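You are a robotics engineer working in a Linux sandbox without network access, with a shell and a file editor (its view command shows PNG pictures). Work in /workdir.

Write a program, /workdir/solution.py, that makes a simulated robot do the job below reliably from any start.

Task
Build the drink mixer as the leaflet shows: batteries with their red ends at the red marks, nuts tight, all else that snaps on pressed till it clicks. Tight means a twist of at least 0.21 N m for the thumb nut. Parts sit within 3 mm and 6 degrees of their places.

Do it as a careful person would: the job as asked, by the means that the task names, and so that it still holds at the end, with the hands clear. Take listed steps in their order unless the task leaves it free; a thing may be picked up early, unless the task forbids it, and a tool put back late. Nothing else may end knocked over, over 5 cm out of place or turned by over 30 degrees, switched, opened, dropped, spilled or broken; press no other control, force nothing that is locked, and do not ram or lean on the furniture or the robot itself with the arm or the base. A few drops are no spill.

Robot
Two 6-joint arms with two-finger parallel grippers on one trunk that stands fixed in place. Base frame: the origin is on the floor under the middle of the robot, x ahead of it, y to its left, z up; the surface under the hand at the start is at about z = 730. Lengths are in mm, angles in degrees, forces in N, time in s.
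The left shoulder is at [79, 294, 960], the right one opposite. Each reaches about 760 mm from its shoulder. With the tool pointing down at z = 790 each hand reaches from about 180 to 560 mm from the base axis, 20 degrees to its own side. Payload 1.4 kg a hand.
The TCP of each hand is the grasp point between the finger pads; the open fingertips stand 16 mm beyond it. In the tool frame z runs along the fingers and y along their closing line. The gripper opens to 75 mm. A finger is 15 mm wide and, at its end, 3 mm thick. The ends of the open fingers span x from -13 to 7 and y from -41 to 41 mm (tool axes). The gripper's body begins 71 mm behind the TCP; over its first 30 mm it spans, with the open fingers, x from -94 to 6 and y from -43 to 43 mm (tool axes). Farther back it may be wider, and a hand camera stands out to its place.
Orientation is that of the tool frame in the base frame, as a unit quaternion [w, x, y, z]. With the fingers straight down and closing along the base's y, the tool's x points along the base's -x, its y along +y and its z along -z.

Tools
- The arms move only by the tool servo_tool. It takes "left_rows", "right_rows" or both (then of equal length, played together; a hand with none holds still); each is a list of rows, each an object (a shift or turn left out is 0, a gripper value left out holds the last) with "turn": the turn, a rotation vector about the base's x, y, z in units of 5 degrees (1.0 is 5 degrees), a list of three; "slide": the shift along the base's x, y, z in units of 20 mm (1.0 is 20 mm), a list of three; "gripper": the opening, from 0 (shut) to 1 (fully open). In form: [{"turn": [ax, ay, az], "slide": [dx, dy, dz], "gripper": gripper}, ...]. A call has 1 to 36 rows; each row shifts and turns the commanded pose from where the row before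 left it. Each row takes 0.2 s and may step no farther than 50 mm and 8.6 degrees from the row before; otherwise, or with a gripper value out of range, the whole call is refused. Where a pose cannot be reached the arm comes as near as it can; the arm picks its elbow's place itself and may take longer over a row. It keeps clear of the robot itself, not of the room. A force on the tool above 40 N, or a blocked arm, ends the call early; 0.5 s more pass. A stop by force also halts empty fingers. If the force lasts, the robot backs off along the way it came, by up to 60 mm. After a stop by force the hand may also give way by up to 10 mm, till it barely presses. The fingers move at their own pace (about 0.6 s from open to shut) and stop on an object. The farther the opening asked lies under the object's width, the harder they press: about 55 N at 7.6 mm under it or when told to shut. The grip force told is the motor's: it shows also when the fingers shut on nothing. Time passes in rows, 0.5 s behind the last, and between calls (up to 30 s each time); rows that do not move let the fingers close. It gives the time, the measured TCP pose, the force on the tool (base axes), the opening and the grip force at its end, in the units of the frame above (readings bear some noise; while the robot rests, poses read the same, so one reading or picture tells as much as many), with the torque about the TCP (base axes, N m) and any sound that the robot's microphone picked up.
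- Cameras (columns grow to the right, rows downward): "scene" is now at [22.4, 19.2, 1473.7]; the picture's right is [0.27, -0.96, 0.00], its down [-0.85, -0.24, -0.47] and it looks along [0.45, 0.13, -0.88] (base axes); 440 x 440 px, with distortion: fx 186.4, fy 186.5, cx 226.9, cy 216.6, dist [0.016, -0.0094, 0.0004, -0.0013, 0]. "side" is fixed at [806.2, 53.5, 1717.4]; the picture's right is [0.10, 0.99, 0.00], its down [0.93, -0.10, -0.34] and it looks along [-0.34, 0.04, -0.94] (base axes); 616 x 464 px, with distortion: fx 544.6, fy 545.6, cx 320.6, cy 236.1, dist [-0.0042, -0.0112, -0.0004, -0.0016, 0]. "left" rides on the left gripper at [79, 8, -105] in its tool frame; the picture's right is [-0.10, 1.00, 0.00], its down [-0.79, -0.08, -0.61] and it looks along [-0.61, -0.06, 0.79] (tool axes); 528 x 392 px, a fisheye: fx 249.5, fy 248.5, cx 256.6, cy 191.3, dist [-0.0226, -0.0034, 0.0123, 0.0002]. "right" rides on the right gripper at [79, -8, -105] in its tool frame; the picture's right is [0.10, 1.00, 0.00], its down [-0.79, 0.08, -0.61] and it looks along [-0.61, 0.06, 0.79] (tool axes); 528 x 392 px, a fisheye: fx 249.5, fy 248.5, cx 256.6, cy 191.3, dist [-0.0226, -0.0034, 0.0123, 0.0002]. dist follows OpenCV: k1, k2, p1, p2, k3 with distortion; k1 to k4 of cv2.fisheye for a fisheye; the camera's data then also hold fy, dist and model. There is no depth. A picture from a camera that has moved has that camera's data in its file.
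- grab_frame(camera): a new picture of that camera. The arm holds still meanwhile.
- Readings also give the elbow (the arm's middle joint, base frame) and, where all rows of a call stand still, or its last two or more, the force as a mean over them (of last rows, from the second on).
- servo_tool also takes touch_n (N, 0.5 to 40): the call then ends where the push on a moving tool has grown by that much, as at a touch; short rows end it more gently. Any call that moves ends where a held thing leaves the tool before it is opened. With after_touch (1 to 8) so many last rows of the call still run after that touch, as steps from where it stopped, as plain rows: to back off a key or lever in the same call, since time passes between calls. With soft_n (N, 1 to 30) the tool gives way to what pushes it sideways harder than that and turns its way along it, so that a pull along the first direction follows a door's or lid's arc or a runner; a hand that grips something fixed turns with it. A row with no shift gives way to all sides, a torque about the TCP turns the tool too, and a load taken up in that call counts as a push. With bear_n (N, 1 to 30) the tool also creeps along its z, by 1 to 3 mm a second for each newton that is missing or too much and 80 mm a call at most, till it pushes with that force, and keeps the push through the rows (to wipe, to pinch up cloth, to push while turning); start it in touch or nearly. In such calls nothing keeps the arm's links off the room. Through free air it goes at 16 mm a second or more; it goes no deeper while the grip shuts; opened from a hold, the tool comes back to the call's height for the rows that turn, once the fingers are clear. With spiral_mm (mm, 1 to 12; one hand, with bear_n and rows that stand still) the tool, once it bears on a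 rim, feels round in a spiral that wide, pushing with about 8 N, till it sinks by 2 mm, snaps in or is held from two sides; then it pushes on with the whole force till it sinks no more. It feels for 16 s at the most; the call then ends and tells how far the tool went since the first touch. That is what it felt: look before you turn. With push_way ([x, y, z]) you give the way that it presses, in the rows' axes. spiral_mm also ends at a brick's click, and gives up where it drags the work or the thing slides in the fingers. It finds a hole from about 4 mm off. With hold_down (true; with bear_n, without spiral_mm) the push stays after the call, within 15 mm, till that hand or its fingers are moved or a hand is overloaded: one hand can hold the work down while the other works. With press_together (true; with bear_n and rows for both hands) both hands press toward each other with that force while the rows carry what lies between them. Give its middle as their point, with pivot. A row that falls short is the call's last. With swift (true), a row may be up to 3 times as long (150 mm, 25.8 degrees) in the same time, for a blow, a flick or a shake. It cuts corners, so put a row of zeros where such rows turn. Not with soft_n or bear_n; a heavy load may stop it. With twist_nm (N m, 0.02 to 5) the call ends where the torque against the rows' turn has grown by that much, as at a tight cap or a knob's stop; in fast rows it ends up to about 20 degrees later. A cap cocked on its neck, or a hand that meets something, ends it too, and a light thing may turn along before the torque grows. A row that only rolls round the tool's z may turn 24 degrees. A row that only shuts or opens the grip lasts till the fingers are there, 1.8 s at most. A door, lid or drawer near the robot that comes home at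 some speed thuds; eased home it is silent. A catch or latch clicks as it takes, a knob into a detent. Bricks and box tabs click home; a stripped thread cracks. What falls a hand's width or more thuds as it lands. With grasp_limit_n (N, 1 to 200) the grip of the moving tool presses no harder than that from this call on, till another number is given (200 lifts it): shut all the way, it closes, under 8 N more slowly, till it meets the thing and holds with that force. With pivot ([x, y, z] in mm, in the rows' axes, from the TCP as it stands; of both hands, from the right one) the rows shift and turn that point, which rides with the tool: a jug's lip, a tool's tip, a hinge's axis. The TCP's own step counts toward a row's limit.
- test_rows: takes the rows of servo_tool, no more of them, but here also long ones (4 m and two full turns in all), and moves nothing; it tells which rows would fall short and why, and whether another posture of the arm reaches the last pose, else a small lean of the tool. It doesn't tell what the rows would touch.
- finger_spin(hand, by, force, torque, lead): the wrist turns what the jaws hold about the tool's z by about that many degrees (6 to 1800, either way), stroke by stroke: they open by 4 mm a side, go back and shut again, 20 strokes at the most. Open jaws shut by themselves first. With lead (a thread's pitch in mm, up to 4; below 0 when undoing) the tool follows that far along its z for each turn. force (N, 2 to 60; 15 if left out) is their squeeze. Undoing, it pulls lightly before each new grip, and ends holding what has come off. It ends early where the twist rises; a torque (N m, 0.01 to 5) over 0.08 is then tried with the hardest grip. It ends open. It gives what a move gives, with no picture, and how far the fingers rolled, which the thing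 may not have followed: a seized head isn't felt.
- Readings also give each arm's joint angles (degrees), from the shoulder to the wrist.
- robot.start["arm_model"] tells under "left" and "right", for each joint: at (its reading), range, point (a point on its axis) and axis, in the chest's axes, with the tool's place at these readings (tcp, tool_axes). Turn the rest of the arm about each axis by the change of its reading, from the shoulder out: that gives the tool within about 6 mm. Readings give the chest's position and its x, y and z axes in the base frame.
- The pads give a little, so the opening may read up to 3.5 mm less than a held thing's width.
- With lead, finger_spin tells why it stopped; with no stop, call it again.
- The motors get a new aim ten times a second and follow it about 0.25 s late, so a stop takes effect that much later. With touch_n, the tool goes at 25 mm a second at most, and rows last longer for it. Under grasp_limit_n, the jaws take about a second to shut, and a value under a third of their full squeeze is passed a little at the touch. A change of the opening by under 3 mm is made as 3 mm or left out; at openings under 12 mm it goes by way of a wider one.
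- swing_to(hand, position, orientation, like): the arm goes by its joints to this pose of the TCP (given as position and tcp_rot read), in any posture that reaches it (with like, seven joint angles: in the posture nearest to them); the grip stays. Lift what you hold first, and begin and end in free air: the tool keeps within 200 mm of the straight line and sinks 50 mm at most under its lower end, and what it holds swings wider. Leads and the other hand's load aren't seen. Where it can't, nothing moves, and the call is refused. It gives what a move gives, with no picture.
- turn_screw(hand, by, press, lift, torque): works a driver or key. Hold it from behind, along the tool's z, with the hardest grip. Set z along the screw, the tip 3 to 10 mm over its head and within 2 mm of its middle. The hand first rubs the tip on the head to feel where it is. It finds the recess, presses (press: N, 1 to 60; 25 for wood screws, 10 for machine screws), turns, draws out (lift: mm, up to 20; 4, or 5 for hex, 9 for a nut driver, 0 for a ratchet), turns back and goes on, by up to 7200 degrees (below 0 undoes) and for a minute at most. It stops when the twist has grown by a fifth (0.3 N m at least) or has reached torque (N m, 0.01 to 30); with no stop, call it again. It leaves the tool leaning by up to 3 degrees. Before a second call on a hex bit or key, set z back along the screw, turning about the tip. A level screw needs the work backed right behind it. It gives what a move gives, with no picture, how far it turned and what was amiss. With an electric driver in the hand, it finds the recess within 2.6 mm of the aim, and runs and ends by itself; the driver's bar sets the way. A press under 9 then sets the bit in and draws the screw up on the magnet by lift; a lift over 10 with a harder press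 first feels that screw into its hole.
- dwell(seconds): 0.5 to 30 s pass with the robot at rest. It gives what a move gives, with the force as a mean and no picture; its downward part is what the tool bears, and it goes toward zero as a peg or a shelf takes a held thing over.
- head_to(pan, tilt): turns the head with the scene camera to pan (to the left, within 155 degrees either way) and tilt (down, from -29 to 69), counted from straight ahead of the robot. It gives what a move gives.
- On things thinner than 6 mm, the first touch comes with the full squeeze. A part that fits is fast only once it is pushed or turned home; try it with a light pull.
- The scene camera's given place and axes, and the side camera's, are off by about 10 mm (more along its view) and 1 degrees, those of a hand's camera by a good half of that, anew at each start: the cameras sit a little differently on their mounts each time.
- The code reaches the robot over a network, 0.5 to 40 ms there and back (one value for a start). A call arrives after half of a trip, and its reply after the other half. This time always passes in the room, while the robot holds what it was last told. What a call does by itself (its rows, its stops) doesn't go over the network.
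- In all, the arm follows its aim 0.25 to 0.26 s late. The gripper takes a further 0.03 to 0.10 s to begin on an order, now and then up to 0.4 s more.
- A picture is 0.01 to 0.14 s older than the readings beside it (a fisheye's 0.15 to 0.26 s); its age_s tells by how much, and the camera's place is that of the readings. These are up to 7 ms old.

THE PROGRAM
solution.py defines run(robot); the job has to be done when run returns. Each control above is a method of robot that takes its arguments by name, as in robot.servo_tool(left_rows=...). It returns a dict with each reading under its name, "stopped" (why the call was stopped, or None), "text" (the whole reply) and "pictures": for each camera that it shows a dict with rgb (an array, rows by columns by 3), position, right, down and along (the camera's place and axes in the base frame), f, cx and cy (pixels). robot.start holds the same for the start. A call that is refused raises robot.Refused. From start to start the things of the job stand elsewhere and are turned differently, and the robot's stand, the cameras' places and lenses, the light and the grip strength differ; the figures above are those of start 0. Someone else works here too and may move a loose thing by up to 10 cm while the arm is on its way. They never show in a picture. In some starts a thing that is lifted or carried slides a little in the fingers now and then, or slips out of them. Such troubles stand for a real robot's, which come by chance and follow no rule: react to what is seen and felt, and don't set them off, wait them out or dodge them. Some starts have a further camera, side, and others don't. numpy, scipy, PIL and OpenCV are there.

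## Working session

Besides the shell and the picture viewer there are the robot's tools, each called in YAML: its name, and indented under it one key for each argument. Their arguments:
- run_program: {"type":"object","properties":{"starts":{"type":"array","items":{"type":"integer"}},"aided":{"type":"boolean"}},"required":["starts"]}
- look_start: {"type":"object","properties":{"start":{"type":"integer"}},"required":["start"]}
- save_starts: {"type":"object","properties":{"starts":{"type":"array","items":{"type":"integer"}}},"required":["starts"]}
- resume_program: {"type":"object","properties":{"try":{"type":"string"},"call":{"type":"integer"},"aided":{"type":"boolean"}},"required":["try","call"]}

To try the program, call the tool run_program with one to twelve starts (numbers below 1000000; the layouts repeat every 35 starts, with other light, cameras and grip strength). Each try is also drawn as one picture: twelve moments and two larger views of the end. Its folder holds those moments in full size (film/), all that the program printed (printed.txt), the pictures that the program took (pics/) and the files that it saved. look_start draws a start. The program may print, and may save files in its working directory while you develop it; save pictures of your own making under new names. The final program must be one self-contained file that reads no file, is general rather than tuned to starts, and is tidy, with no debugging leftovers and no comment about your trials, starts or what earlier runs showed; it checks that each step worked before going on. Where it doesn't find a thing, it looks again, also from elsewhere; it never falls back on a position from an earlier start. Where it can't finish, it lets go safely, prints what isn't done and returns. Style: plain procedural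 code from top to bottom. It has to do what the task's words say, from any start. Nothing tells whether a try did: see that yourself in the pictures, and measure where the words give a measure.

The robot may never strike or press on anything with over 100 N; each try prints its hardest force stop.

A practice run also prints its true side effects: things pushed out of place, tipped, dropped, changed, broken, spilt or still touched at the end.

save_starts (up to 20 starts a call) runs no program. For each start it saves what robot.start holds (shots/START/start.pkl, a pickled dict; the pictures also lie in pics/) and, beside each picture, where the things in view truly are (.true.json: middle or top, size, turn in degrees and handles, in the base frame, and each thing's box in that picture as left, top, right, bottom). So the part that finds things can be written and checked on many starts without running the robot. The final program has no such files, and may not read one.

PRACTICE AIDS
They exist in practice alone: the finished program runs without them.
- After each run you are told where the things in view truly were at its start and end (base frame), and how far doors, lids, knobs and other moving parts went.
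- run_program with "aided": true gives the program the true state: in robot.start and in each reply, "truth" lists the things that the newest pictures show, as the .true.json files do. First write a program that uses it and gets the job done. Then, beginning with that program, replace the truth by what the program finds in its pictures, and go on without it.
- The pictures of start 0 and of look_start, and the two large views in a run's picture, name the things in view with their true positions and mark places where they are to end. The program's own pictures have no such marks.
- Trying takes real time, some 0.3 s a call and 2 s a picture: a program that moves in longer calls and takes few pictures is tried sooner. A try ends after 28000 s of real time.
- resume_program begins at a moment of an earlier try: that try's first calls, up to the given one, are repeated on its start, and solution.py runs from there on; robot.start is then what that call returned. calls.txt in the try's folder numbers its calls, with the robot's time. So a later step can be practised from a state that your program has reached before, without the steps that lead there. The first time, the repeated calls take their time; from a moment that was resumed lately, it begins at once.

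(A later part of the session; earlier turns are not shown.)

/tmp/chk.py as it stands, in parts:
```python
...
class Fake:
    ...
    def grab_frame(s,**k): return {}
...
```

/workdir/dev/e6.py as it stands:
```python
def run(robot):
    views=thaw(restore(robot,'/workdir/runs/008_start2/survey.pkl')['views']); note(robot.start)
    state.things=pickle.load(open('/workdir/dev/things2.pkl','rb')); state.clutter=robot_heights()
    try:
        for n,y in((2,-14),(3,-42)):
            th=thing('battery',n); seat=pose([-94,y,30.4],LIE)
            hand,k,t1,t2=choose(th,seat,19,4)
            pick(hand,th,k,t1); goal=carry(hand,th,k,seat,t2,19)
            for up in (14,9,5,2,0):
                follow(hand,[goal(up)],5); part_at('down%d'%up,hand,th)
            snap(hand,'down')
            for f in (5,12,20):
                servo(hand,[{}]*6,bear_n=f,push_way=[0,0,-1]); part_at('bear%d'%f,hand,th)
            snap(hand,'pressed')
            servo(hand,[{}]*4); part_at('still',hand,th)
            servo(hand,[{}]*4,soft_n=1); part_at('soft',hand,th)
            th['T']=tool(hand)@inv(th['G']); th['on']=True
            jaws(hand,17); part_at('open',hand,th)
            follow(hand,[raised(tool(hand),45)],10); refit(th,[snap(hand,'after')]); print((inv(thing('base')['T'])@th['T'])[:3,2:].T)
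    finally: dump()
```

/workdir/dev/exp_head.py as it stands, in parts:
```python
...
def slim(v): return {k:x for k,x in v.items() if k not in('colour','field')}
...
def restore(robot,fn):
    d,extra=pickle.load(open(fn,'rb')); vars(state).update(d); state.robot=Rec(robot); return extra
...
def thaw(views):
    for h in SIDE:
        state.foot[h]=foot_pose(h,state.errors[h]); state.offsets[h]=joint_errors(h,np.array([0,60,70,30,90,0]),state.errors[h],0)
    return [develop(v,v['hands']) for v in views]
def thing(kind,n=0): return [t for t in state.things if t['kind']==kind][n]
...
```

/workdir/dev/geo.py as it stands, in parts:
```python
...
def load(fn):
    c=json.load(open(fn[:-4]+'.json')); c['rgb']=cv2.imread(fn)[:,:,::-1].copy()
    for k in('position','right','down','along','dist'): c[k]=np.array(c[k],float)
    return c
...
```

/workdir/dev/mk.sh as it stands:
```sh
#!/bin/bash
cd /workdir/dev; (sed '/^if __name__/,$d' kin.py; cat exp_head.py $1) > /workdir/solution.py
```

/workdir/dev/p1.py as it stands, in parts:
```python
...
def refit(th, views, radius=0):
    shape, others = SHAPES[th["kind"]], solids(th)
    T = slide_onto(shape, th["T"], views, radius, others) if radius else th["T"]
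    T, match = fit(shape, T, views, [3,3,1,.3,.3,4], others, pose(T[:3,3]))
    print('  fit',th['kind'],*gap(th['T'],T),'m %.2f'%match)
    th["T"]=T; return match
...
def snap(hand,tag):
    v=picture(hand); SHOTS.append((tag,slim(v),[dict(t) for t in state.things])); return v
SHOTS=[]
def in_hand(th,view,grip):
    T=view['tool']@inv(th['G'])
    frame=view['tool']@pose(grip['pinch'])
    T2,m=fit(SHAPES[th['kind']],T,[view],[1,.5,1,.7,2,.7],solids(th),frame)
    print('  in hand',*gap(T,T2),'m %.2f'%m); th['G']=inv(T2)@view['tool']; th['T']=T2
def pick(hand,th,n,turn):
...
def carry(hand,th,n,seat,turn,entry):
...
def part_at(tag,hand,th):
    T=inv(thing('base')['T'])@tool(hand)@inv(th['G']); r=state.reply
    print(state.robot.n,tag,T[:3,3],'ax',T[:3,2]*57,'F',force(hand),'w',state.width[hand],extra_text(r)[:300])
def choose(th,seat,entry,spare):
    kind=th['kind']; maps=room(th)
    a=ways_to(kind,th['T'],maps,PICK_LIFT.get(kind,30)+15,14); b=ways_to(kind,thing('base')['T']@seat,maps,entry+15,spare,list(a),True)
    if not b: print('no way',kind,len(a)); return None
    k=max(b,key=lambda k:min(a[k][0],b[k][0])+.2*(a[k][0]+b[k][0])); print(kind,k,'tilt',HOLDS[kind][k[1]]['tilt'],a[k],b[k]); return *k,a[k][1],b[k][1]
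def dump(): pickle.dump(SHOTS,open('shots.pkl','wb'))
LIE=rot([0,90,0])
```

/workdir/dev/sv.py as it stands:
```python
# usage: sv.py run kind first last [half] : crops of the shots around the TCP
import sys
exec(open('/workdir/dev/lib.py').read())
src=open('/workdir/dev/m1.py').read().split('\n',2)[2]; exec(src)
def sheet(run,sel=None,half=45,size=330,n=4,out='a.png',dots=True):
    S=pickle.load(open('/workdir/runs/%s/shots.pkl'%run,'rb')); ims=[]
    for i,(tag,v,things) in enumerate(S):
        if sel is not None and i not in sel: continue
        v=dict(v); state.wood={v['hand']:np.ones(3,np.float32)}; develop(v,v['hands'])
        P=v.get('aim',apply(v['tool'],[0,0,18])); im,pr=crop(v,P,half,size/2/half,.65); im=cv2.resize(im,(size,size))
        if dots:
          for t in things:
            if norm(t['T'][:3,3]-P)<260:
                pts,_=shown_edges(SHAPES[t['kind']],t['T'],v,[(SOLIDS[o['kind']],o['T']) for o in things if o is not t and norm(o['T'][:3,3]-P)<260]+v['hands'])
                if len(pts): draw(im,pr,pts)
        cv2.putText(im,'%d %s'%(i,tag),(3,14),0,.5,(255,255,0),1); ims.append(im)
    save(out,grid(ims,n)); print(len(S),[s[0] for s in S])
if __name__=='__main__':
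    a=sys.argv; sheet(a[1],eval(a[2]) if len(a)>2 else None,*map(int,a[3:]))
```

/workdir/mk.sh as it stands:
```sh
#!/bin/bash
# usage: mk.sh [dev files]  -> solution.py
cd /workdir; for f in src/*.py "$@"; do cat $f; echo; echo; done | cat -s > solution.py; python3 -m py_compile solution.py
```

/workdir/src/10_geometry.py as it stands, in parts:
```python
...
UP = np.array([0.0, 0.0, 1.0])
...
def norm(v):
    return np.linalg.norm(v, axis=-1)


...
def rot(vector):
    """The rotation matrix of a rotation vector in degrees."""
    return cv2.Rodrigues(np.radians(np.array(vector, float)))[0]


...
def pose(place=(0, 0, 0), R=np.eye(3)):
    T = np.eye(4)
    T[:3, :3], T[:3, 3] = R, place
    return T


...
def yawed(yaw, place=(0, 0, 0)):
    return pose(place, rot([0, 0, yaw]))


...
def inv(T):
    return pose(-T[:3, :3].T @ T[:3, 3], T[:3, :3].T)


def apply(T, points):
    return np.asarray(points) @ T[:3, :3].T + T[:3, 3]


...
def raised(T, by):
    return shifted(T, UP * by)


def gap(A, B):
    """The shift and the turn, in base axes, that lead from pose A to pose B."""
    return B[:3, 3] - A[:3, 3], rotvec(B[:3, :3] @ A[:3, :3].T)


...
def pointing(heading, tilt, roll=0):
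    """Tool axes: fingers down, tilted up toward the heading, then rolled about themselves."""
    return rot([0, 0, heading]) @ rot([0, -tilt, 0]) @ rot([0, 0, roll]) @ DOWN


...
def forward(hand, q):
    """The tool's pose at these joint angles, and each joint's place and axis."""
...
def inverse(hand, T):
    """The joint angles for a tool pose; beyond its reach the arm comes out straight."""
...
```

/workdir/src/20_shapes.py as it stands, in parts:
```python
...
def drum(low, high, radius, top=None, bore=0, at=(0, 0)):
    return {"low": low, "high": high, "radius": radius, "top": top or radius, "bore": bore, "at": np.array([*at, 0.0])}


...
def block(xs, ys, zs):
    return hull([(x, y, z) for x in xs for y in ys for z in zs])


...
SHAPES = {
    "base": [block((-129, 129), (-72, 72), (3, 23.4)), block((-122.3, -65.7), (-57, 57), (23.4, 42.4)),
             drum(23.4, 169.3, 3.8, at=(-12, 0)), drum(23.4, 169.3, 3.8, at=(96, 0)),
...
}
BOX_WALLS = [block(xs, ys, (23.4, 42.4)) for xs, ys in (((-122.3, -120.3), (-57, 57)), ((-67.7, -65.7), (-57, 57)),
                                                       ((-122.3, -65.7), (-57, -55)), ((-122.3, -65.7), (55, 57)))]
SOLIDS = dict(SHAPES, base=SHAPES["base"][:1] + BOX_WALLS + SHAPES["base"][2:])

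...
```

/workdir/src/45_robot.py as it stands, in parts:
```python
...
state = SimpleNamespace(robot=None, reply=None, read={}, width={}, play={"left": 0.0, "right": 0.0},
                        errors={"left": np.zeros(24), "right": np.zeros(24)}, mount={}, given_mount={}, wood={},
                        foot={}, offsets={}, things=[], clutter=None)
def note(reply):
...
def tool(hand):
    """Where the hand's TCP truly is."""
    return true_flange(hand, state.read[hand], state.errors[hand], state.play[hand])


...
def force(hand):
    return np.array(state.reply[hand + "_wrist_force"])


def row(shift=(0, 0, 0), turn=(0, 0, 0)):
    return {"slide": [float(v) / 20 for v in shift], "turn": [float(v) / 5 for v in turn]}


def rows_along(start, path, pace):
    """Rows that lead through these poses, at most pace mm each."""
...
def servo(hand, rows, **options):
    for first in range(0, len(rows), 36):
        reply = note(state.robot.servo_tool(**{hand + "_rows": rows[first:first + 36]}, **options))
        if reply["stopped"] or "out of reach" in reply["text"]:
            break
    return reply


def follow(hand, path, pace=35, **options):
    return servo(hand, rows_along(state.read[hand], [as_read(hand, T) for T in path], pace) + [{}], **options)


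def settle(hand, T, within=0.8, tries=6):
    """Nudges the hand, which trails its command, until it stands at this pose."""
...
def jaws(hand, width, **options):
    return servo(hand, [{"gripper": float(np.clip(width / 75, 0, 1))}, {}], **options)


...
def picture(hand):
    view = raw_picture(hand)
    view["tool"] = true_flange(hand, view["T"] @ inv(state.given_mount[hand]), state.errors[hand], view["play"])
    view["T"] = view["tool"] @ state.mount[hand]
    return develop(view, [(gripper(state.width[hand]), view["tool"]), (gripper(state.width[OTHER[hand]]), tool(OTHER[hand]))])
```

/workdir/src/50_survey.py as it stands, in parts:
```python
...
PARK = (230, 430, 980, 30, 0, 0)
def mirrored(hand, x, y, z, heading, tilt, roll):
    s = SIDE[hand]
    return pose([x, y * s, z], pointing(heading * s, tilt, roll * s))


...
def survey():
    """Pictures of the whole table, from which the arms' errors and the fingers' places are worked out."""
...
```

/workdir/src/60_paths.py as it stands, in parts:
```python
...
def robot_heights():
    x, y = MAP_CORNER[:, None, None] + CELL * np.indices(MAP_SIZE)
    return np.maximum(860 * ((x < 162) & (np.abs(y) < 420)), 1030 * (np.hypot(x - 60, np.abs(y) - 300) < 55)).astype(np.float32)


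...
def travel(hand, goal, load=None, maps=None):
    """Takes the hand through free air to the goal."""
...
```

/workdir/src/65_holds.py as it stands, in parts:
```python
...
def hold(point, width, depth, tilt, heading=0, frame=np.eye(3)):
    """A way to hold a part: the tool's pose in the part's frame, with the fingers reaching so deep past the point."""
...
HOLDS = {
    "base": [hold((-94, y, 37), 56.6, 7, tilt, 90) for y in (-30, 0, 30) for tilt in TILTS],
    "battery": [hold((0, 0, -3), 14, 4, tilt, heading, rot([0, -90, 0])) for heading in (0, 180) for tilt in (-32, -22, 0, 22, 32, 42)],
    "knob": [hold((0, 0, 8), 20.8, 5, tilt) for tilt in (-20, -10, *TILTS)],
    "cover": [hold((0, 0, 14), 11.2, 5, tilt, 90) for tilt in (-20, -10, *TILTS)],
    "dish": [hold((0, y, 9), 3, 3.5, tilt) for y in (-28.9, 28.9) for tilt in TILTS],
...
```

View /workdir/v/a.png

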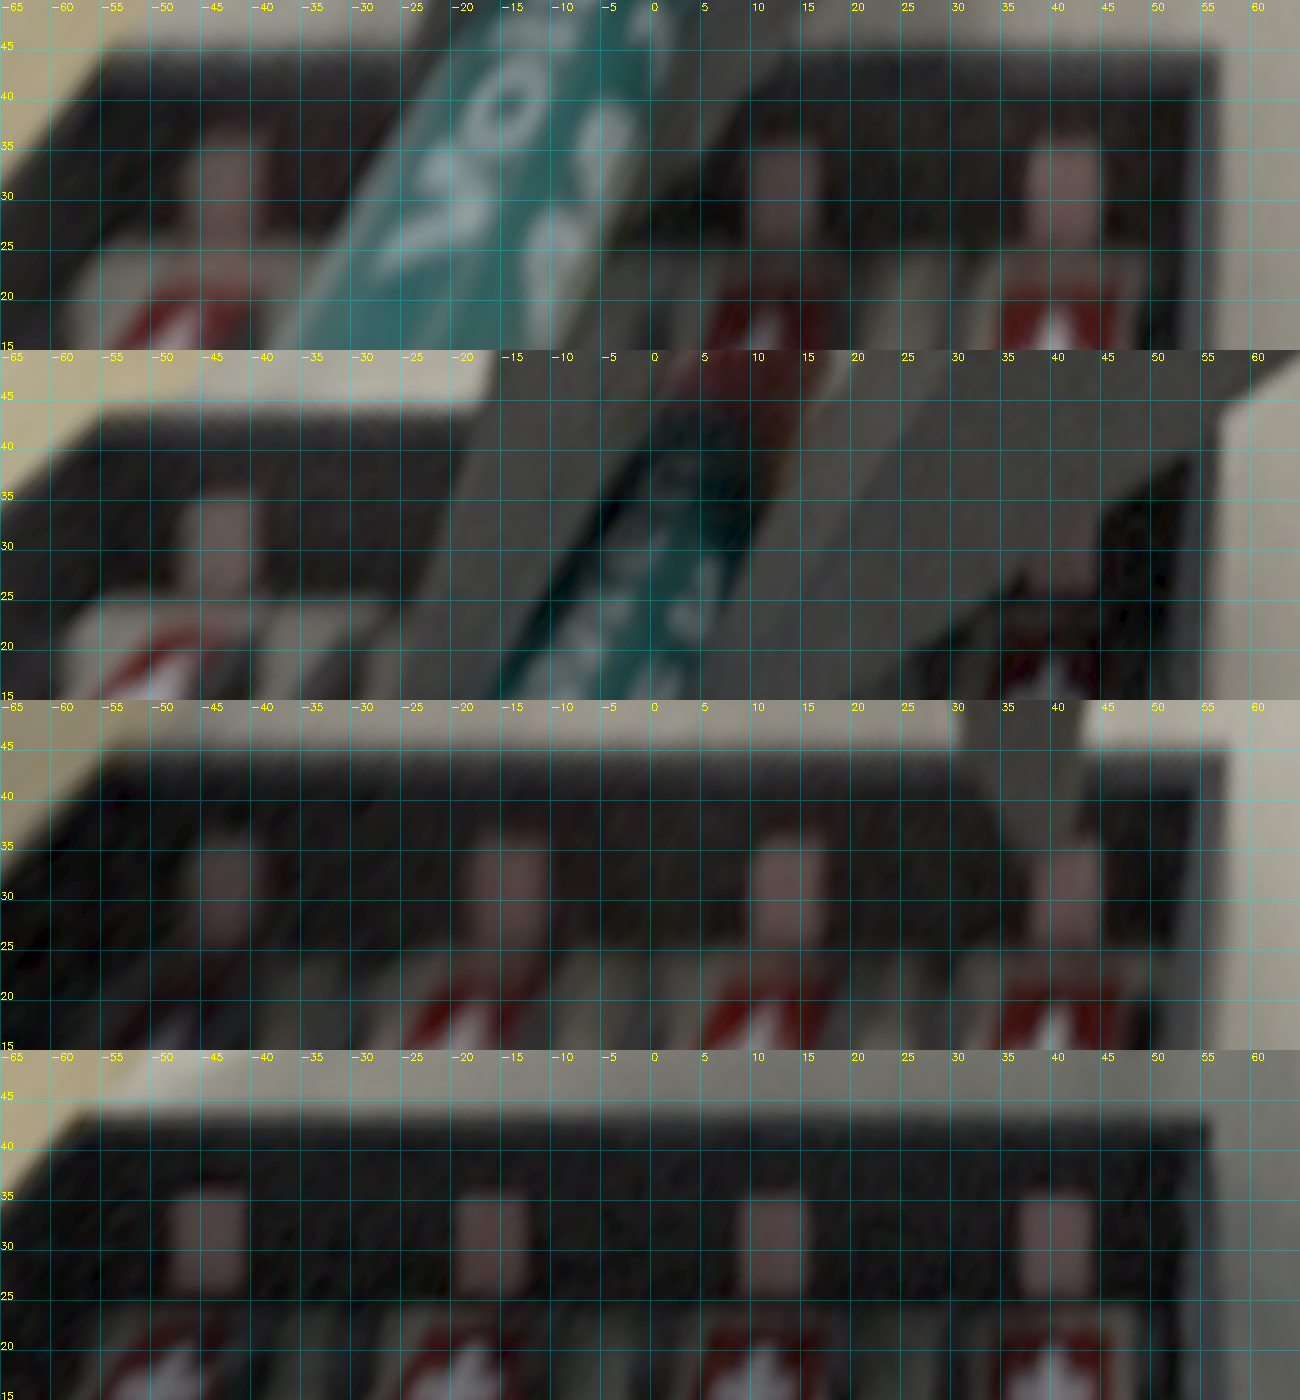

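View /workdir/v/b.png

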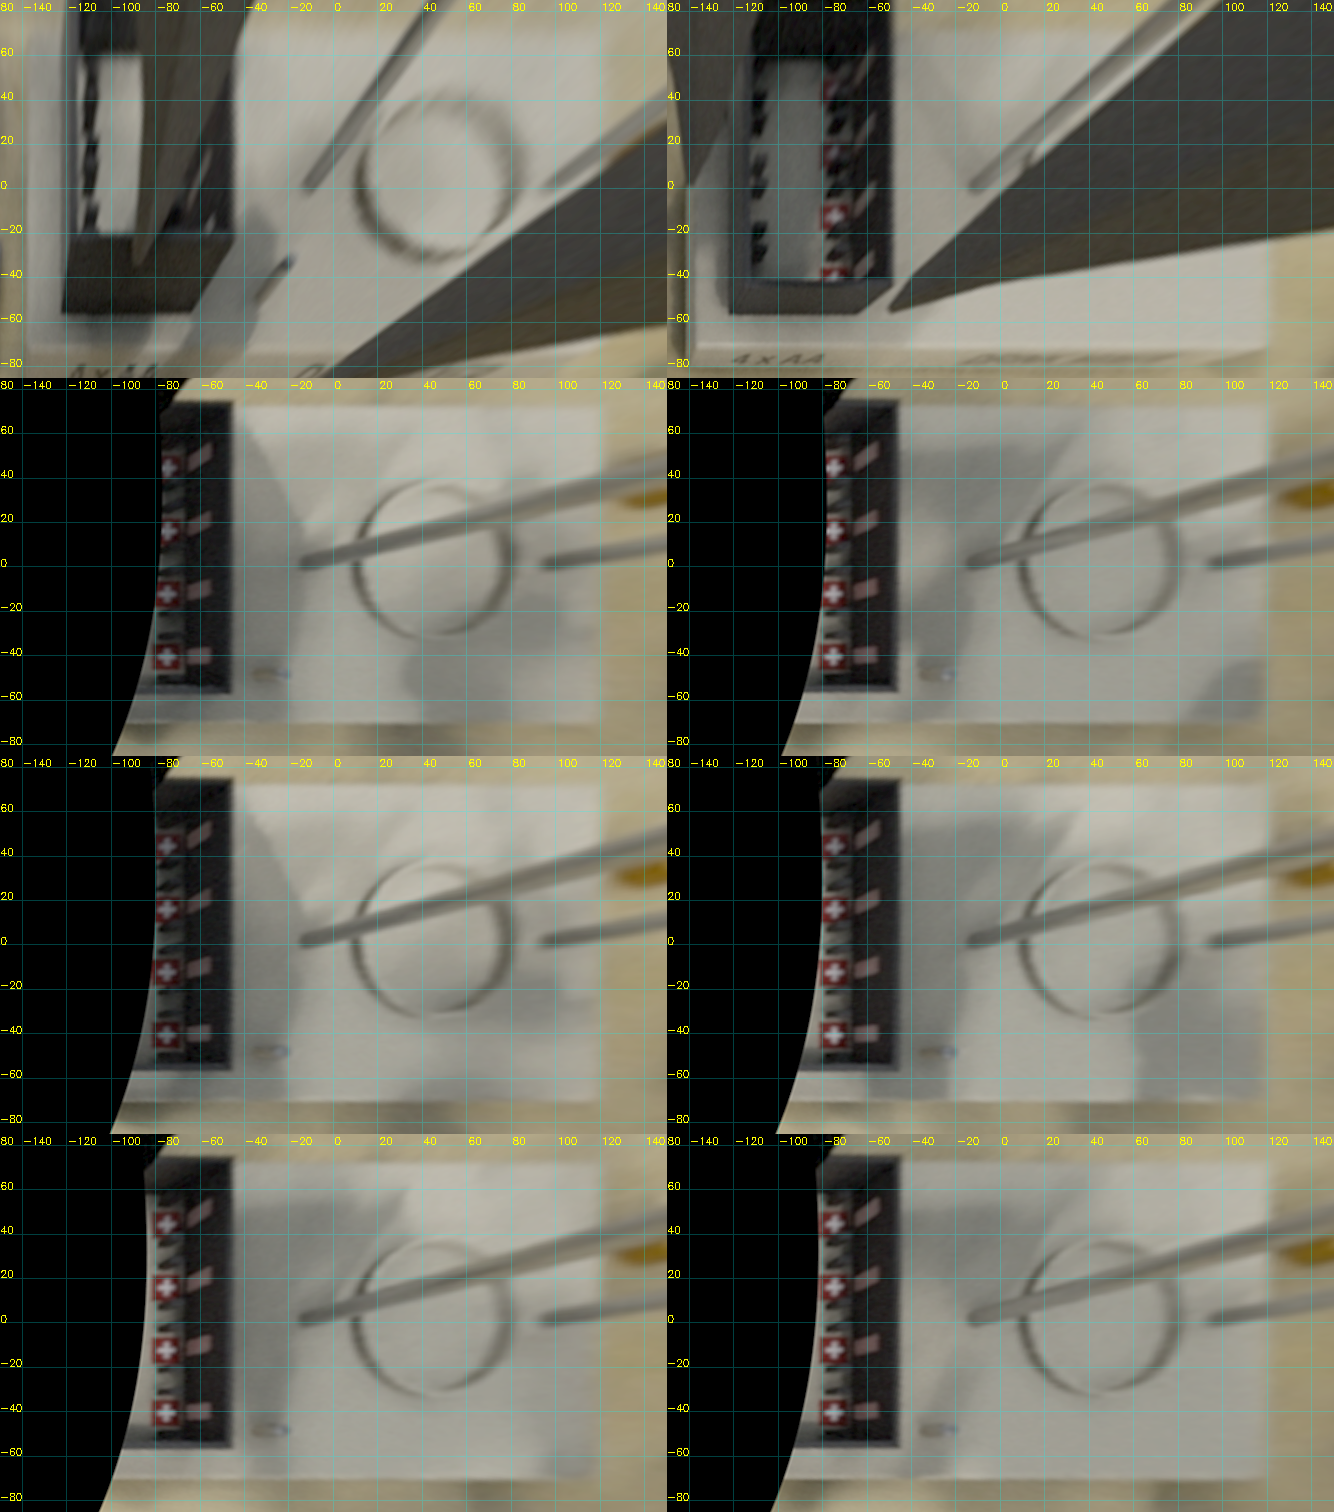

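```bash
cd /workdir && python3 - <<'E'
p='src/20_shapes.py'; s=open(p).read()
a=s.index('    "base": [block'); b=s.index('    "battery"')
s=s[:a]+'''    "base": [block((-130, 130), (-72, 72), (3, 24)), block((-114.3, -57.7), (-57, 57), (24, 43)),
             drum(24, 170, 3.8, at=(-4, 0)), drum(24, 170, 3.8, at=(104, 0)),
             drum(24, 32.7, 2.9, at=(-26, -50)), drum(24, 28, 34.7, bore=32.5, at=(50, 0))],
'''+s[b:]
a=s.index('BOX_WALLS ='); b=s.index('SOLIDS =')
s=s[:a]+'''BOX_WALLS = [block(xs, ys, (24, 43)) for xs, ys in (((-114.3, -112.3), (-57, 57)), ((-59.7, -57.7), (-57, 57)),
                                                   ((-114.3, -57.7), (-57, -55)), ((-114.3, -57.7), (55, 57)))]
'''+s[b:]
open(p,'w').write(s)
p='src/65_holds.py'; s=open(p).read(); s=s.replace("hold((-94, y, 37)","hold((-86, y, 37)"); open(p,'w').write(s)
exec(open('/workdir/dev/lib.py').read())
th=pickle.load(open('dev/things2.pkl','rb')); th[0]['T']=th[0]['T']@pose([-8,0,-.6]); pickle.dump(th,open('dev/things2.pkl','wb'))
E
cat > dev/e7.py <<'E'
def run(robot):
    views=thaw(restore(robot,'/workdir/runs/008_start2/survey.pkl')['views']); note(robot.start)
    state.things=pickle.load(open('/workdir/dev/things2.pkl','rb')); state.clutter=robot_heights(); D=[]
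    try:
        for hand,p,hd,t in (('left',[330,260],-10,0),('left',[350,10],-70,30),('right',[230,-90],60,20)):
            jaws(hand,0); T=pose([*p,750],pointing(hd,t))
            travel(hand,raised(T,30)); follow(hand,[T],10); settle(hand,T); C=state.read[hand]; d=[]
            for sh,tu in [([0,0,-8],[0,0,0])]*4+[([5,0,0],[0,0,0]),([-10,0,0],[0,0,0]),([5,6,0],[0,0,0]),([0,-12,0],[0,0,0]),([0,6,0],[0,3,0]),([0,0,0],[0,-6,0]),([0,0,0],[3,3,0]),([0,0,0],[-6,0,0]),([0,0,0],[3,0,0])]+[([0,0,8],[0,0,0])]*5:
                r=servo(hand,[row(sh,tu),{},{},{}]); C=pose(C[:3,3]+sh,rot(tu)@C[:3,:3])
                d.append((C,state.read[hand],force(hand),np.array(r[hand+'_torque']))); 
                if hd==-10: print(*gap(state.read[hand],C),force(hand),r[hand+'_torque'],r['stopped'])
            D.append((hand,d)); follow(hand,[raised(T,100)]); travel(hand,mirrored(hand,*PARK))
    finally: pickle.dump(D,open('stiff.pkl','wb'))
E
./mk.sh dev/exp_head.py dev/p1.py dev/e7.py
```

```text
(no output)
```

resume_program:
  try: "008_start2"
  call: 54

```text
start 2: the program ran to its end; ended at 201 s after 84 calls; force stops 0; side effects: none; picture: runs/011_start2/film.png
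truly, at the start (base frame, mm): mixer base middle [496.0, -7.0, 815.0], turned -86.0 degrees; drip dish middle [569.0, 269.0, 736.0], turned 79.0 degrees; steel beaker middle [557.0, 173.0, 775.0], turned -90.0 degrees; motor bridge middle [263.0, -169.0, 736.0], turned -170.0 degrees; post sleeve middle [425.0, -347.0, 795.0], turned -90.0 degrees; buffer ring middle [336.0, 77.0, 734.0], turned 124.0 degrees; post sleeve middle [475.0, -347.0, 795.0], turned -90.0 degrees; buffer ring middle [382.0, -53.0, 734.0], turned 85.0 degrees; whisk middle [394.0, -194.0, 786.0], turned -14.0 degrees; mixer battery middle [247.0, 225.0, 737.0], turned -126.0 degrees; mixer battery middle [214.0, 32.0, 737.0], turned 16.0 degrees; mixer battery middle [271.0, -33.0, 737.0], turned 19.0 degrees; mixer battery middle [297.0, 139.0, 737.0], turned -133.0 degrees; thumb nut middle [309.0, -357.0, 737.0], turned -34.0 degrees; thumb nut middle [558.0, -204.0, 737.0], turned -5.0 degrees; battery cover middle [424.0, 290.0, 740.0], turned -93.0 degrees
truly, at the end (base frame, mm): mixer base middle [496.0, -7.0, 815.0], turned -86.0 degrees; drip dish middle [569.0, 269.0, 736.0], turned 79.0 degrees; steel beaker middle [557.0, 173.0, 775.0], turned -90.0 degrees; motor bridge middle [263.0, -169.0, 736.0], turned -170.0 degrees; post sleeve middle [425.0, -347.0, 795.0], turned -90.0 degrees; buffer ring middle [336.0, 77.0, 734.0], turned 124.0 degrees; post sleeve middle [475.0, -347.0, 795.0], turned -90.0 degrees; buffer ring middle [382.0, -53.0, 734.0], turned 85.0 degrees; whisk middle [394.0, -194.0, 786.0], turned -14.0 degrees; mixer battery middle [247.0, 225.0, 737.0], turned -126.0 degrees; mixer battery middle [214.0, 32.0, 737.0], turned 16.0 degrees; mixer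 battery middle [271.0, -33.0, 737.0], turned 19.0 degrees; mixer battery middle [297.0, 139.0, 737.0], turned -133.0 degrees; thumb nut middle [309.0, -357.0, 737.0], turned -34.0 degrees; thumb nut middle [558.0, -204.0, 737.0], turned -5.0 degrees; battery cover middle [424.0, 290.0, 740.0], turned -93.0 degrees
[-0.5  0.  -4.6] [0. 0. 0.] [-0.8  0.7  2.9] [-0.01, -0.04, 0.0] None
[ -0.4   0.2 -11.9] [0. 0. 0.] [-1.7  0.9  8.3] [-0.03, -0.08, 0.01] None
[ -0.3   0.1 -18.9] [0. 0. 0.] [-3.2  1.4 15.8] [-0.03, -0.1, 0.01] None
[ -0.7  -0.4 -26.2] [ 0.1 -0.1 -0.2] [-3.1  0.1 22.4] [0.01, -0.06, 0.0] None
[  3.8  -0.7 -26.3] [-0.1 -1.1 -0.2] [-2.3 -0.9 21. ] [0.06, -0.05, -0.02] None
[ -5.4   0.1 -26.2] [0.1 0.3 0. ] [ 0.8 -0.4 23.3] [0.03, 0.15, -0.03] None
[ -1.1   4.2 -26.2] [ 0.6 -0.8 -0.2] [-1.8 -1.1 22. ] [0.03, -0.07, -0.04] None
[ -0.7  -4.3 -26.2] [-0.9 -0.8 -0.1] [-0.9  2.8 21.1] [-0.06, -0.02, -0.01] None
[ -1.5  -0.4 -26.5] [-0.5 -0.3 -0.1] [-1.3  0.5 18.3] [0.07, 0.02, 0.01] None
[ -0.2   0.2 -26.6] [ 0.  -1.4  0.1] [-0.1 -0.3 25.4] [-0.01, 0.34, 0.02] None
[ -0.6   1.1 -26.3] [ 0.3 -0.7  0.1] [-2.2  0.7 21.7] [-0.09, 0.0, 0.0] None
[ -1.2  -1.4 -26.4] [-0.5 -0.8 -0.4] [ 0.  -0.2 22.1] [0.08, -0.02, 0.02] None
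[ -0.8   0.  -26.4] [ 0.6 -0.6 -0.4] [-2.5 -0.1 22.1] [-0.03, -0.06, -0.02] None
[ -0.9   0.1 -18.8] [ 0.6 -0.6 -0.4] [-0.3  0.9 16. ] [0.02, 0.0, -0.01] None
[ -0.9   0.5 -11.7] [ 0.4 -0.4 -0.3] [ 1.3  0.6 10.8] [0.0, 0.02, 0.02] None
[-0.7  0.7 -4.8] [ 0.3 -0.  -0.3] [1.  0.5 4.2] [-0.04, 0.03, -0.02] None
[1.3 0.6 1.7] [ 0.3 -0.1 -0.2] [ 0.6 -0.5 -0.6] [0.04, 0.03, 0.01] None
[1.8 0.4 2.1] [ 0.3 -0.1 -0.2] [ 0.3  0.8 -1.5] [0.03, -0.02, -0.03] None
```

```bash
cd /workdir && cat > /tmp/b.py <<'E'
exec(open('/workdir/dev/lib.py').read())
D=pickle.load(open('runs/011_start2/stiff.pkl','rb'))
def jac(hand,q):
    T,pl,ax=forward(hand,q); return np.r_[np.cross(ax,T[:3,3]-pl).T/1000,ax.T]
for hand,d in D:
    X=[];Y=[]
    for C,R,F,M in d:
        q=inverse(hand,R); J=jac(hand,q); X.append(np.radians(inverse(hand,C)-q)); Y.append(J.T@np.r_[F,M])
    X=np.array(X);Y=np.array(Y)
    print(hand,q)
    for j in range(6):
        A=np.c_[-X[:,j],np.ones(len(X))]; k=np.linalg.lstsq(A,Y[:,j],rcond=None)[0]; print(j,'K %.1f c %.2f res %.2f'%(k[0],k[1],np.std(A@k-Y[:,j])),'range',np.degrees(X[:,j]).min().round(1),np.degrees(X[:,j]).max().round(1))
    if hand=='right' or True:
        for C,R,F,M in d[2:6]: print('   ',*gap(R,C),F,M)
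E
python3 /tmp/b.py
```

```text
left [ 10.79  30.51 122.58  24.83  89.97   0.11]
0 K 31.7 c 0.02 res 0.24 range -0.3 0.5
1 K 71.2 c -0.07 res 0.57 range -0.2 4.7
2 K 77.9 c -0.34 res 0.40 range -0.4 1.9
3 K 10.7 c 0.00 res 0.28 range -7.5 0.5
4 K 9.4 c 0.07 res 0.13 range -0.7 0.7
5 K 7.1 c -0.02 res 0.04 range -0.5 0.3
    [ -0.3   0.1 -18.9] [0. 0. 0.] [-3.2  1.4 15.8] [-0.03 -0.1   0.01]
    [ -0.7  -0.4 -26.2] [ 0.11 -0.13 -0.24] [-3.1  0.1 22.4] [ 0.01 -0.06  0.  ]
    [  3.8  -0.7 -26.3] [-0.1  -1.14 -0.24] [-2.3 -0.9 21. ] [ 0.06 -0.05 -0.02]
    [ -5.4   0.1 -26.2] [0.15 0.33 0.  ] [ 0.8 -0.4 23.3] [ 0.03  0.15 -0.03]
left [ 44.24  34.31 117.16  -2.16  75.99 -22.  ]
0 K 55.5 c -0.15 res 0.30 range -0.1 0.8
1 K 68.1 c 0.19 res 0.54 range -0.3 5.0
2 K 63.7 c -0.36 res 0.33 range -0.7 0.8
3 K 6.7 c 0.21 res 0.28 range -4.8 0.7
4 K 6.1 c -0.03 res 0.18 range 0.0 1.3
5 K 5.2 c 0.03 res 0.07 range -1.2 -0.0
    [ -1.5   2.4 -19.8] [ 0.71  0.52 -0.13] [-3.7  6.2 12.9] [ 0.15  0.08 -0.02]
    [ -1.3   2.3 -27.2] [ 0.89  0.39 -0.07] [-6.7  7.4 19.7] [0.2  0.09 0.  ]
    [  2.7   2.1 -26.9] [ 0.89 -0.63 -0.03] [-7.2  8.8 18.5] [ 0.18  0.06 -0.02]
    [ -6.3   2.6 -27.5] [ 1.24  0.03 -0.63] [-2.7  7.5 18.2] [ 0.2   0.24 -0.03]
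right [ 47.99   4.4  139.39  18.36  87.66  -8.04]
0 K -0.4 c -0.01 res 0.13 range -0.4 1.2
1 K -4.0 c -0.39 res 0.25 range 1.8 7.7
2 K -8.9 c -0.39 res 0.45 range 0.5 3.5
3 K 1.7 c -0.27 res 0.23 range -10.3 -2.3
4 K -3.6 c -0.00 res 0.09 range -0.4 0.7
5 K 0.8 c 0.01 res 0.05 range -0.4 1.3
    [  0.    0.  -23.9] [0. 0. 0.] [0.4 0.  0.3] [0.02 0.01 0.01]
    [  0.    0.  -31.9] [0. 0. 0.] [-0.1  0.1  0.2] [-0.04  0.01 -0.01]
    [  2.2   0.4 -32.2] [0.21 0.09 0.09] [-1.1  0.   0. ] [-0.05  0.03 -0.04]
    [ -5.2  -0.6 -31.7] [ 0.15 -0.05  0.01] [ 1.2  1.8 -0.3] [-0.01  0.02  0.02]
```

```bash
cd /workdir && cat >> src/45_robot.py <<'E'


def give(hand, push, twist):
    """The command at which the soft joints answer this force and torque on the tool where it stands."""
    q = inverse(hand, state.read[hand])
    T, places, axes = forward(hand, q)
    torques = np.cross(axes, T[:3, 3] - places) @ push / 1000 + axes @ twist
    return forward(hand, q - np.degrees(torques / STIFFNESS))[0]


def command(hand):
    return give(hand, force(hand), np.array(state.reply[hand + "_torque"]))


def press(hand, newtons, at, pace=8):
    """Bears straight down through this point."""
    push, start = UP * newtons, command(hand)
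    goal = give(hand, push, np.cross(at - tool(hand)[:3, 3], push) / 1000)
    return servo(hand, rows_along(start, [goal], pace) + [{}] * 3)


def relax(hand):
    for _ in range(4):
        press(hand, 0, np.zeros(3), 12)
        if norm(force(hand)) < 3:
            break
E
sed -i 's/^UPPER_ARM, FOREARM = .*/&\nSTIFFNESS = np.array([80.0, 80, 80, 10, 10, 10])/' src/10_geometry.py
python3 - <<'E'
p='/workdir/dev/p1.py'; s=open(p).read()
s=s.replace('''    v=picture(hand); SHOTS.append((tag,slim(v),[dict(t) for t in state.things])); return v''','''    flush(); v=picture(hand); SHOTS.append([tag,slim(v),None]); return v
def flush():
    if SHOTS and SHOTS[-1][2] is None: SHOTS[-1][2]=[dict(t) for t in state.things]''')
s=s.replace("def dump(): pickle","def dump(): flush(); pickle")
s=s.replace("""    T=view['tool']@inv(th['G'])
    frame""","""    T=th['T']=view['tool']@inv(th['G'])
    frame""")
s=s.replace("print(kind,k,'tilt',HOLDS[kind][k[1]]['tilt'],a[k],b[k])","print(kind,k,'tilt',HOLDS[kind][k[1]]['tilt'],np.array(a[k]),np.array(b[k]))")
s+='''
def tell(hand,tag=''):
    r=state.robot.grab_frame(camera='side' if 'side' in state.robot.start['pictures'] else hand); tr=r.get('truth')
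def rel_truth(names):
    r=state.robot.grab_frame(camera='side'); tr=r.get('truth')
    if not tr: return
    tr=tr['things'] if isinstance(tr,dict) else tr
    b=[t for t in tr if t['name']=='mixer base'][0]; B=yawed(b['yaw'],[*b['centre'][:2],730])
    print('  truth base',b['centre'],b['yaw'],[(apply(inv(B),t['centre']).round(1).tolist(),t['tilt']) for t in tr if any(n in t['name'] for n in names) and norm(np.array(t['centre'][:2])-b['centre'][:2])<135])
'''
open(p,'w').write(s)
E
cat > dev/e6.py <<'E'
def run(robot):
    views=thaw(restore(robot,'/workdir/runs/008_start2/survey.pkl')['views']); note(robot.start)
    state.things=pickle.load(open('/workdir/dev/things2.pkl','rb')); state.clutter=robot_heights()
    try:
        for n,y in((3,-42),(0,14)):
            th=thing('battery',n); seat=pose([-86,y,31],LIE)
            hand,k,t1,t2=choose(th,seat,19,4)
            pick(hand,th,k,t1); goal=carry(hand,th,k,seat,t2,19)
            for up in (12,6,2):
                follow(hand,[goal(up)],5); part_at('down%d'%up,hand,th)
            snap(hand,'down'); rel_truth(['batt'])
            for f in (5,10,16,24,32):
                press(hand,f,(tool(hand)@inv(th['G']))[:3,3]); part_at('press%d'%f,hand,th); rel_truth(['batt'])
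            snap(hand,'pressed')
            relax(hand); part_at('relaxed',hand,th)
            th['T']=thing('base')['T']@seat; th['on']=True
            jaws(hand,17); part_at('open',hand,th)
            follow(hand,[raised(tool(hand),45)],10); refit(th,[snap(hand,'after')]); print((inv(thing('base')['T'])@th['T'])[:3,2:].T)
            travel(hand,mirrored(hand,*PARK)); rel_truth(['batt'])
    finally: dump()
E
./mk.sh dev/exp_head.py dev/p1.py dev/e6.py
```

```text
(no output)
```

resume_program:
  try: "008_start2"
  call: 54
  aided: true

```text
start 2: the program ran to its end; ended at 184 s after 96 calls; force stops 0; side effects: none; picture: runs/012_start2/film.png
truly, at the start (base frame, mm): mixer base middle [496.0, -7.0, 815.0], turned -86.0 degrees; drip dish middle [569.0, 269.0, 736.0], turned 79.0 degrees; steel beaker middle [557.0, 173.0, 775.0], turned -90.0 degrees; motor bridge middle [263.0, -169.0, 736.0], turned -170.0 degrees; post sleeve middle [425.0, -347.0, 795.0], turned -90.0 degrees; buffer ring middle [336.0, 77.0, 734.0], turned 124.0 degrees; post sleeve middle [475.0, -347.0, 795.0], turned -90.0 degrees; buffer ring middle [382.0, -53.0, 734.0], turned 85.0 degrees; whisk middle [394.0, -194.0, 786.0], turned -14.0 degrees; mixer battery middle [247.0, 225.0, 737.0], turned -126.0 degrees; mixer battery middle [214.0, 32.0, 737.0], turned 16.0 degrees; mixer battery middle [271.0, -33.0, 737.0], turned 19.0 degrees; mixer battery middle [297.0, 139.0, 737.0], turned -133.0 degrees; thumb nut middle [309.0, -357.0, 737.0], turned -34.0 degrees; thumb nut middle [558.0, -204.0, 737.0], turned -5.0 degrees; battery cover middle [424.0, 290.0, 740.0], turned -93.0 degrees
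truly, at the end (base frame, mm): mixer base middle [495.0, -7.0, 815.0], turned -86.0 degrees; drip dish middle [569.0, 269.0, 736.0], turned 79.0 degrees; steel beaker middle [557.0, 173.0, 775.0], turned -90.0 degrees; motor bridge middle [263.0, -169.0, 736.0], turned -170.0 degrees; post sleeve middle [425.0, -347.0, 795.0], turned -90.0 degrees; buffer ring middle [336.0, 77.0, 734.0], turned 124.0 degrees; post sleeve middle [475.0, -347.0, 795.0], turned -90.0 degrees; buffer ring middle [382.0, -53.0, 734.0], turned 85.0 degrees; whisk middle [394.0, -194.0, 786.0], turned -14.0 degrees; mixer battery middle [503.0, 80.0, 762.0], turned -87.0 degrees; mixer battery middle [214.0, 32.0, 737.0], turned 16.0 degrees; mixer battery middle [271.0, -33.0, 737.0], turned 19.0 degrees; mixer battery middle [447.0, 76.0, 761.0], turned -86.0 degrees; thumb nut middle [309.0, -357.0, 737.0], turned -34.0 degrees; thumb nut middle [558.0, -204.0, 737.0], turned -5.0 degrees; battery cover middle [424.0, 290.0, 740.0], turned -93.0 degrees
42.2  31.1]]
  truth base [495.0, -7.0, 815.0] -86.0 [([-86.1, -42.1, 31.0], 3)]
battery ('left', 3) tilt 22 [23.7  0. ] [25.9  0. ]
  fit battery [-1.5 -1.5 -0.5] [ 0.  -0.  -0.4] m 0.63
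  fit battery [-0.5  0.2 -0.2] [ 0.1 -0.1 -0.4] m 0.36
  fit battery [-0.8 -0.  -0.4] [ 0.1 -0.1  0.6] m 0.39
  off [-0.5 -0.  -0.2] [ 0.5 -0.2  0.6]
56 shut [239.6 237.2 748.4] F [-0.3  0.5  1.2] w 12.7 g 50.8 
  moved [-2.   0.4 -0.3] [0.6 0.3 0.2]
57 lifted [238.5 237.3 791.5] F [-0.5 -0.5 -0.5] w 12.7 g 51.0 
  in hand [-0.4 -1.2  1.6] [-0.1  0.1 -0.7] m 0.60
  base [ 0.8 -1.6 -0.4] [-0.3  0.2 -0.1] m 0.41
  in hand [-0.2  0.2 -0. ] [ 0.2  0.  -0.2] m 0.54
  base [-0.3  0.  -0.2] [-0.1  0.   0.1] m 0.38
  in hand [ 0.  -0.   0.1] [-0.1 -0.  -0.1] m 0.60
  off [0.4 0.8 1.1] [ 0.2 -0.1  0.1]
75 down12 [-85.1  13.7  48.2] ax [57.  -0.1  0.3] F [-1.3 -0.9  0.8] w 12.7 
76 down6 [-85.   14.3  37.7] ax [57.   0.2  0.2] F [-0.3  0.5  1.1] w 12.7 
77 down2 [-85.6  14.1  36.7] ax [57.   0.2  0.1] F [-1.5  1.4  1.1] w 12.7 
  truth base [495.0, -7.0, 815.0] -86.0 [([-86.2, 15.0, 37.0], 14), ([-86.1, -42.1, 31.0], 3)]
80 press5 [-86.9  12.2  33.4] ax [57.   0.3 -0.4] F [ 0.3 -1.9  5.4] w 12.7 
  truth base [495.0, -7.0, 815.0] -86.0 [([-86.2, 14.0, 35.0], 14), ([-86.1, -42.1, 31.0], 3)]
82 press10 [-85.9  11.7  29.5] ax [57.   0.1 -0.3] F [ 1.1 -0.6 10.5] w 12.7 heard: snap
  truth base [495.0, -7.0, 815.0] -86.0 [([-86.2, 14.0, 32.0], 14), ([-86.1, -42.1, 31.0], 3)]
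84 press16 [-86.   12.2  28. ] ax [57.   0.  -0.7] F [-2.   0.8 14.3] w 12.7 
  truth base [495.0, -7.0, 815.0] -86.0 [([-86.2, 14.0, 32.0], 14), ([-86.1, -42.1, 31.0], 3)]
86 press24 [-88.5   7.9  23.8] ax [57.   0.  -1.3] F [ 1.3 -1.  23.8] w 12.7 
  truth base [495.0, -7.0, 815.0] -86.0 [([-86.2, 14.0, 31.0], 14), ([-86.1, -42.1, 31.0], 3)]
88 press32 [-85.  13.  31.] ax [57.  -0.1 -0.9] F [-1.2  1.2  3.7] w 12.7 stops so far: 1 | stopped in row 7 (left hand): the arm was blocked (hand on something outside); the commanded pose is now the measured one
  truth base [495.0, -7.0, 815.0] -86.0 [([-86.2, 14.0, 31.0], 14), ([-86.1, -42.1, 31.0], 3)]
91 relaxed [-85.6  13.   32. ] ax [57.  -0.2 -1. ] F [-0.5 -0.4  0.4] w 12.7 stops so far: 1
92 open [-86.4  11.8  32. ] ax [57.  -0.3 -1.2] F [-0.3  0.   0.6] w 16.6 stops so far: 1
  fit battery [ 0.3 -1.3  0.4] [-0.  -0.  -2.1] m 0.46
[[  1.   -0.   -0. ]
 [-84.7  14.2  31.4]]
  truth base [495.0, -7.0, 815.0] -86.0 [([-86.2, 14.0, 32.0], 10), ([-86.1, -42.1, 31.0], 3)]
```

```bash
cd /workdir && head -32 runs/012_start2/printed.txt | grep -v 'fit bat\|in hand' | cut -c1-200; python3 dev/sv.py 012_start2 "[3,5,7,8,12,14,16,17]"
```

```text
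battery ('left', 3) tilt 22 [36.8  0. ] [23.6  0. ]
  off [ 0.4 -1.3 -0.6] [-0.2 -0.3 -0.1]
15 shut [294.6 153.1 748.4] F [-1.4  0.5  1. ] w 12.7 g 51.0 
  moved [ 0.  -0.1 -0.3] [-0.1 -0.  -0. ]
16 lifted [293.8 153.2 790.5] F [ 0.2 -0.1 -1. ] w 12.7 g 51.1 
  base [-0.4  0.7 -0. ] [0.1 0.1 0.3] m 0.43
  base [-0.3  0.  -0.1] [-0.   0.3 -0.2] m 0.40
  off [ 0.   0.2 -0.4] [ 0.  -0.2  0.1]
26 down12 [-84.3 -40.   45.7] ax [57.  -0.2  0.3] F [ 0.3 -1.   0.7] w 12.7 
27 down6 [-84.4 -40.5  37.5] ax [57.   0.1  0.7] F [-0.4 -0.5  0.3] w 12.7 
28 down2 [-84.8 -41.1  35.3] ax [57.   0.1  0.5] F [ 0.5 -1.4  1.7] w 12.7 
  truth base [496.0, -7.0, 815.0] -86.0 [([-86.1, -42.1, 37.0], 4)]
31 press5 [-83.7 -42.   34. ] ax [57.   0.   0.5] F [-1.3  1.1  4.3] w 12.7 
  truth base [496.0, -7.0, 815.0] -86.0 [([-86.1, -42.1, 36.0], 4)]
33 press10 [-85.6 -43.8  28. ] ax [57.  -0.1 -0.2] F [ 2.1 -0.6  9.2] w 12.7 heard: snap
  truth base [496.0, -7.0, 815.0] -86.0 [([-86.1, -42.1, 31.0], 4)]
35 press16 [-86.8 -43.1  26.1] ax [57.  -0.1 -0.7] F [-0.2 -0.7 14.4] w 12.7 
  truth base [496.0, -7.0, 815.0] -86.0 [([-86.1, -42.1, 31.0], 3)]
37 press24 [-88.5 -46.7  22.6] ax [57.  -0.1 -1.3] F [-0.8 -0.8 23.2] w 12.7 
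  truth base [496.0, -7.0, 815.0] -86.0 [([-86.1, -42.1, 31.0], 3)]
39 press32 [-89.  -49.8  16.6] ax [57.  -0.2 -1.6] F [ 2.3 -1.7 30.3] w 12.7 
  truth base [496.0, -7.0, 815.0] -86.0 [([-86.1, -42.1, 31.0], 3)]
43 relaxed [-83.8 -42.5  29.3] ax [57.  -0.2 -0.4] F [-0.1 -0.4  1.1] w 12.7 
44 open [-84.2 -41.6  29.2] ax [57.  -0.1 -0.6] F [0.8 0.5 1.6] w 16.6 
[[  1.   -0.    0. ]
18 ['above', 'near', 'at', 'held', 'over', 'close', 'down', 'pressed', 'after', 'above', 'near', 'at', 'held', 'over', 'close', 'down', 'pressed', 'after']
```

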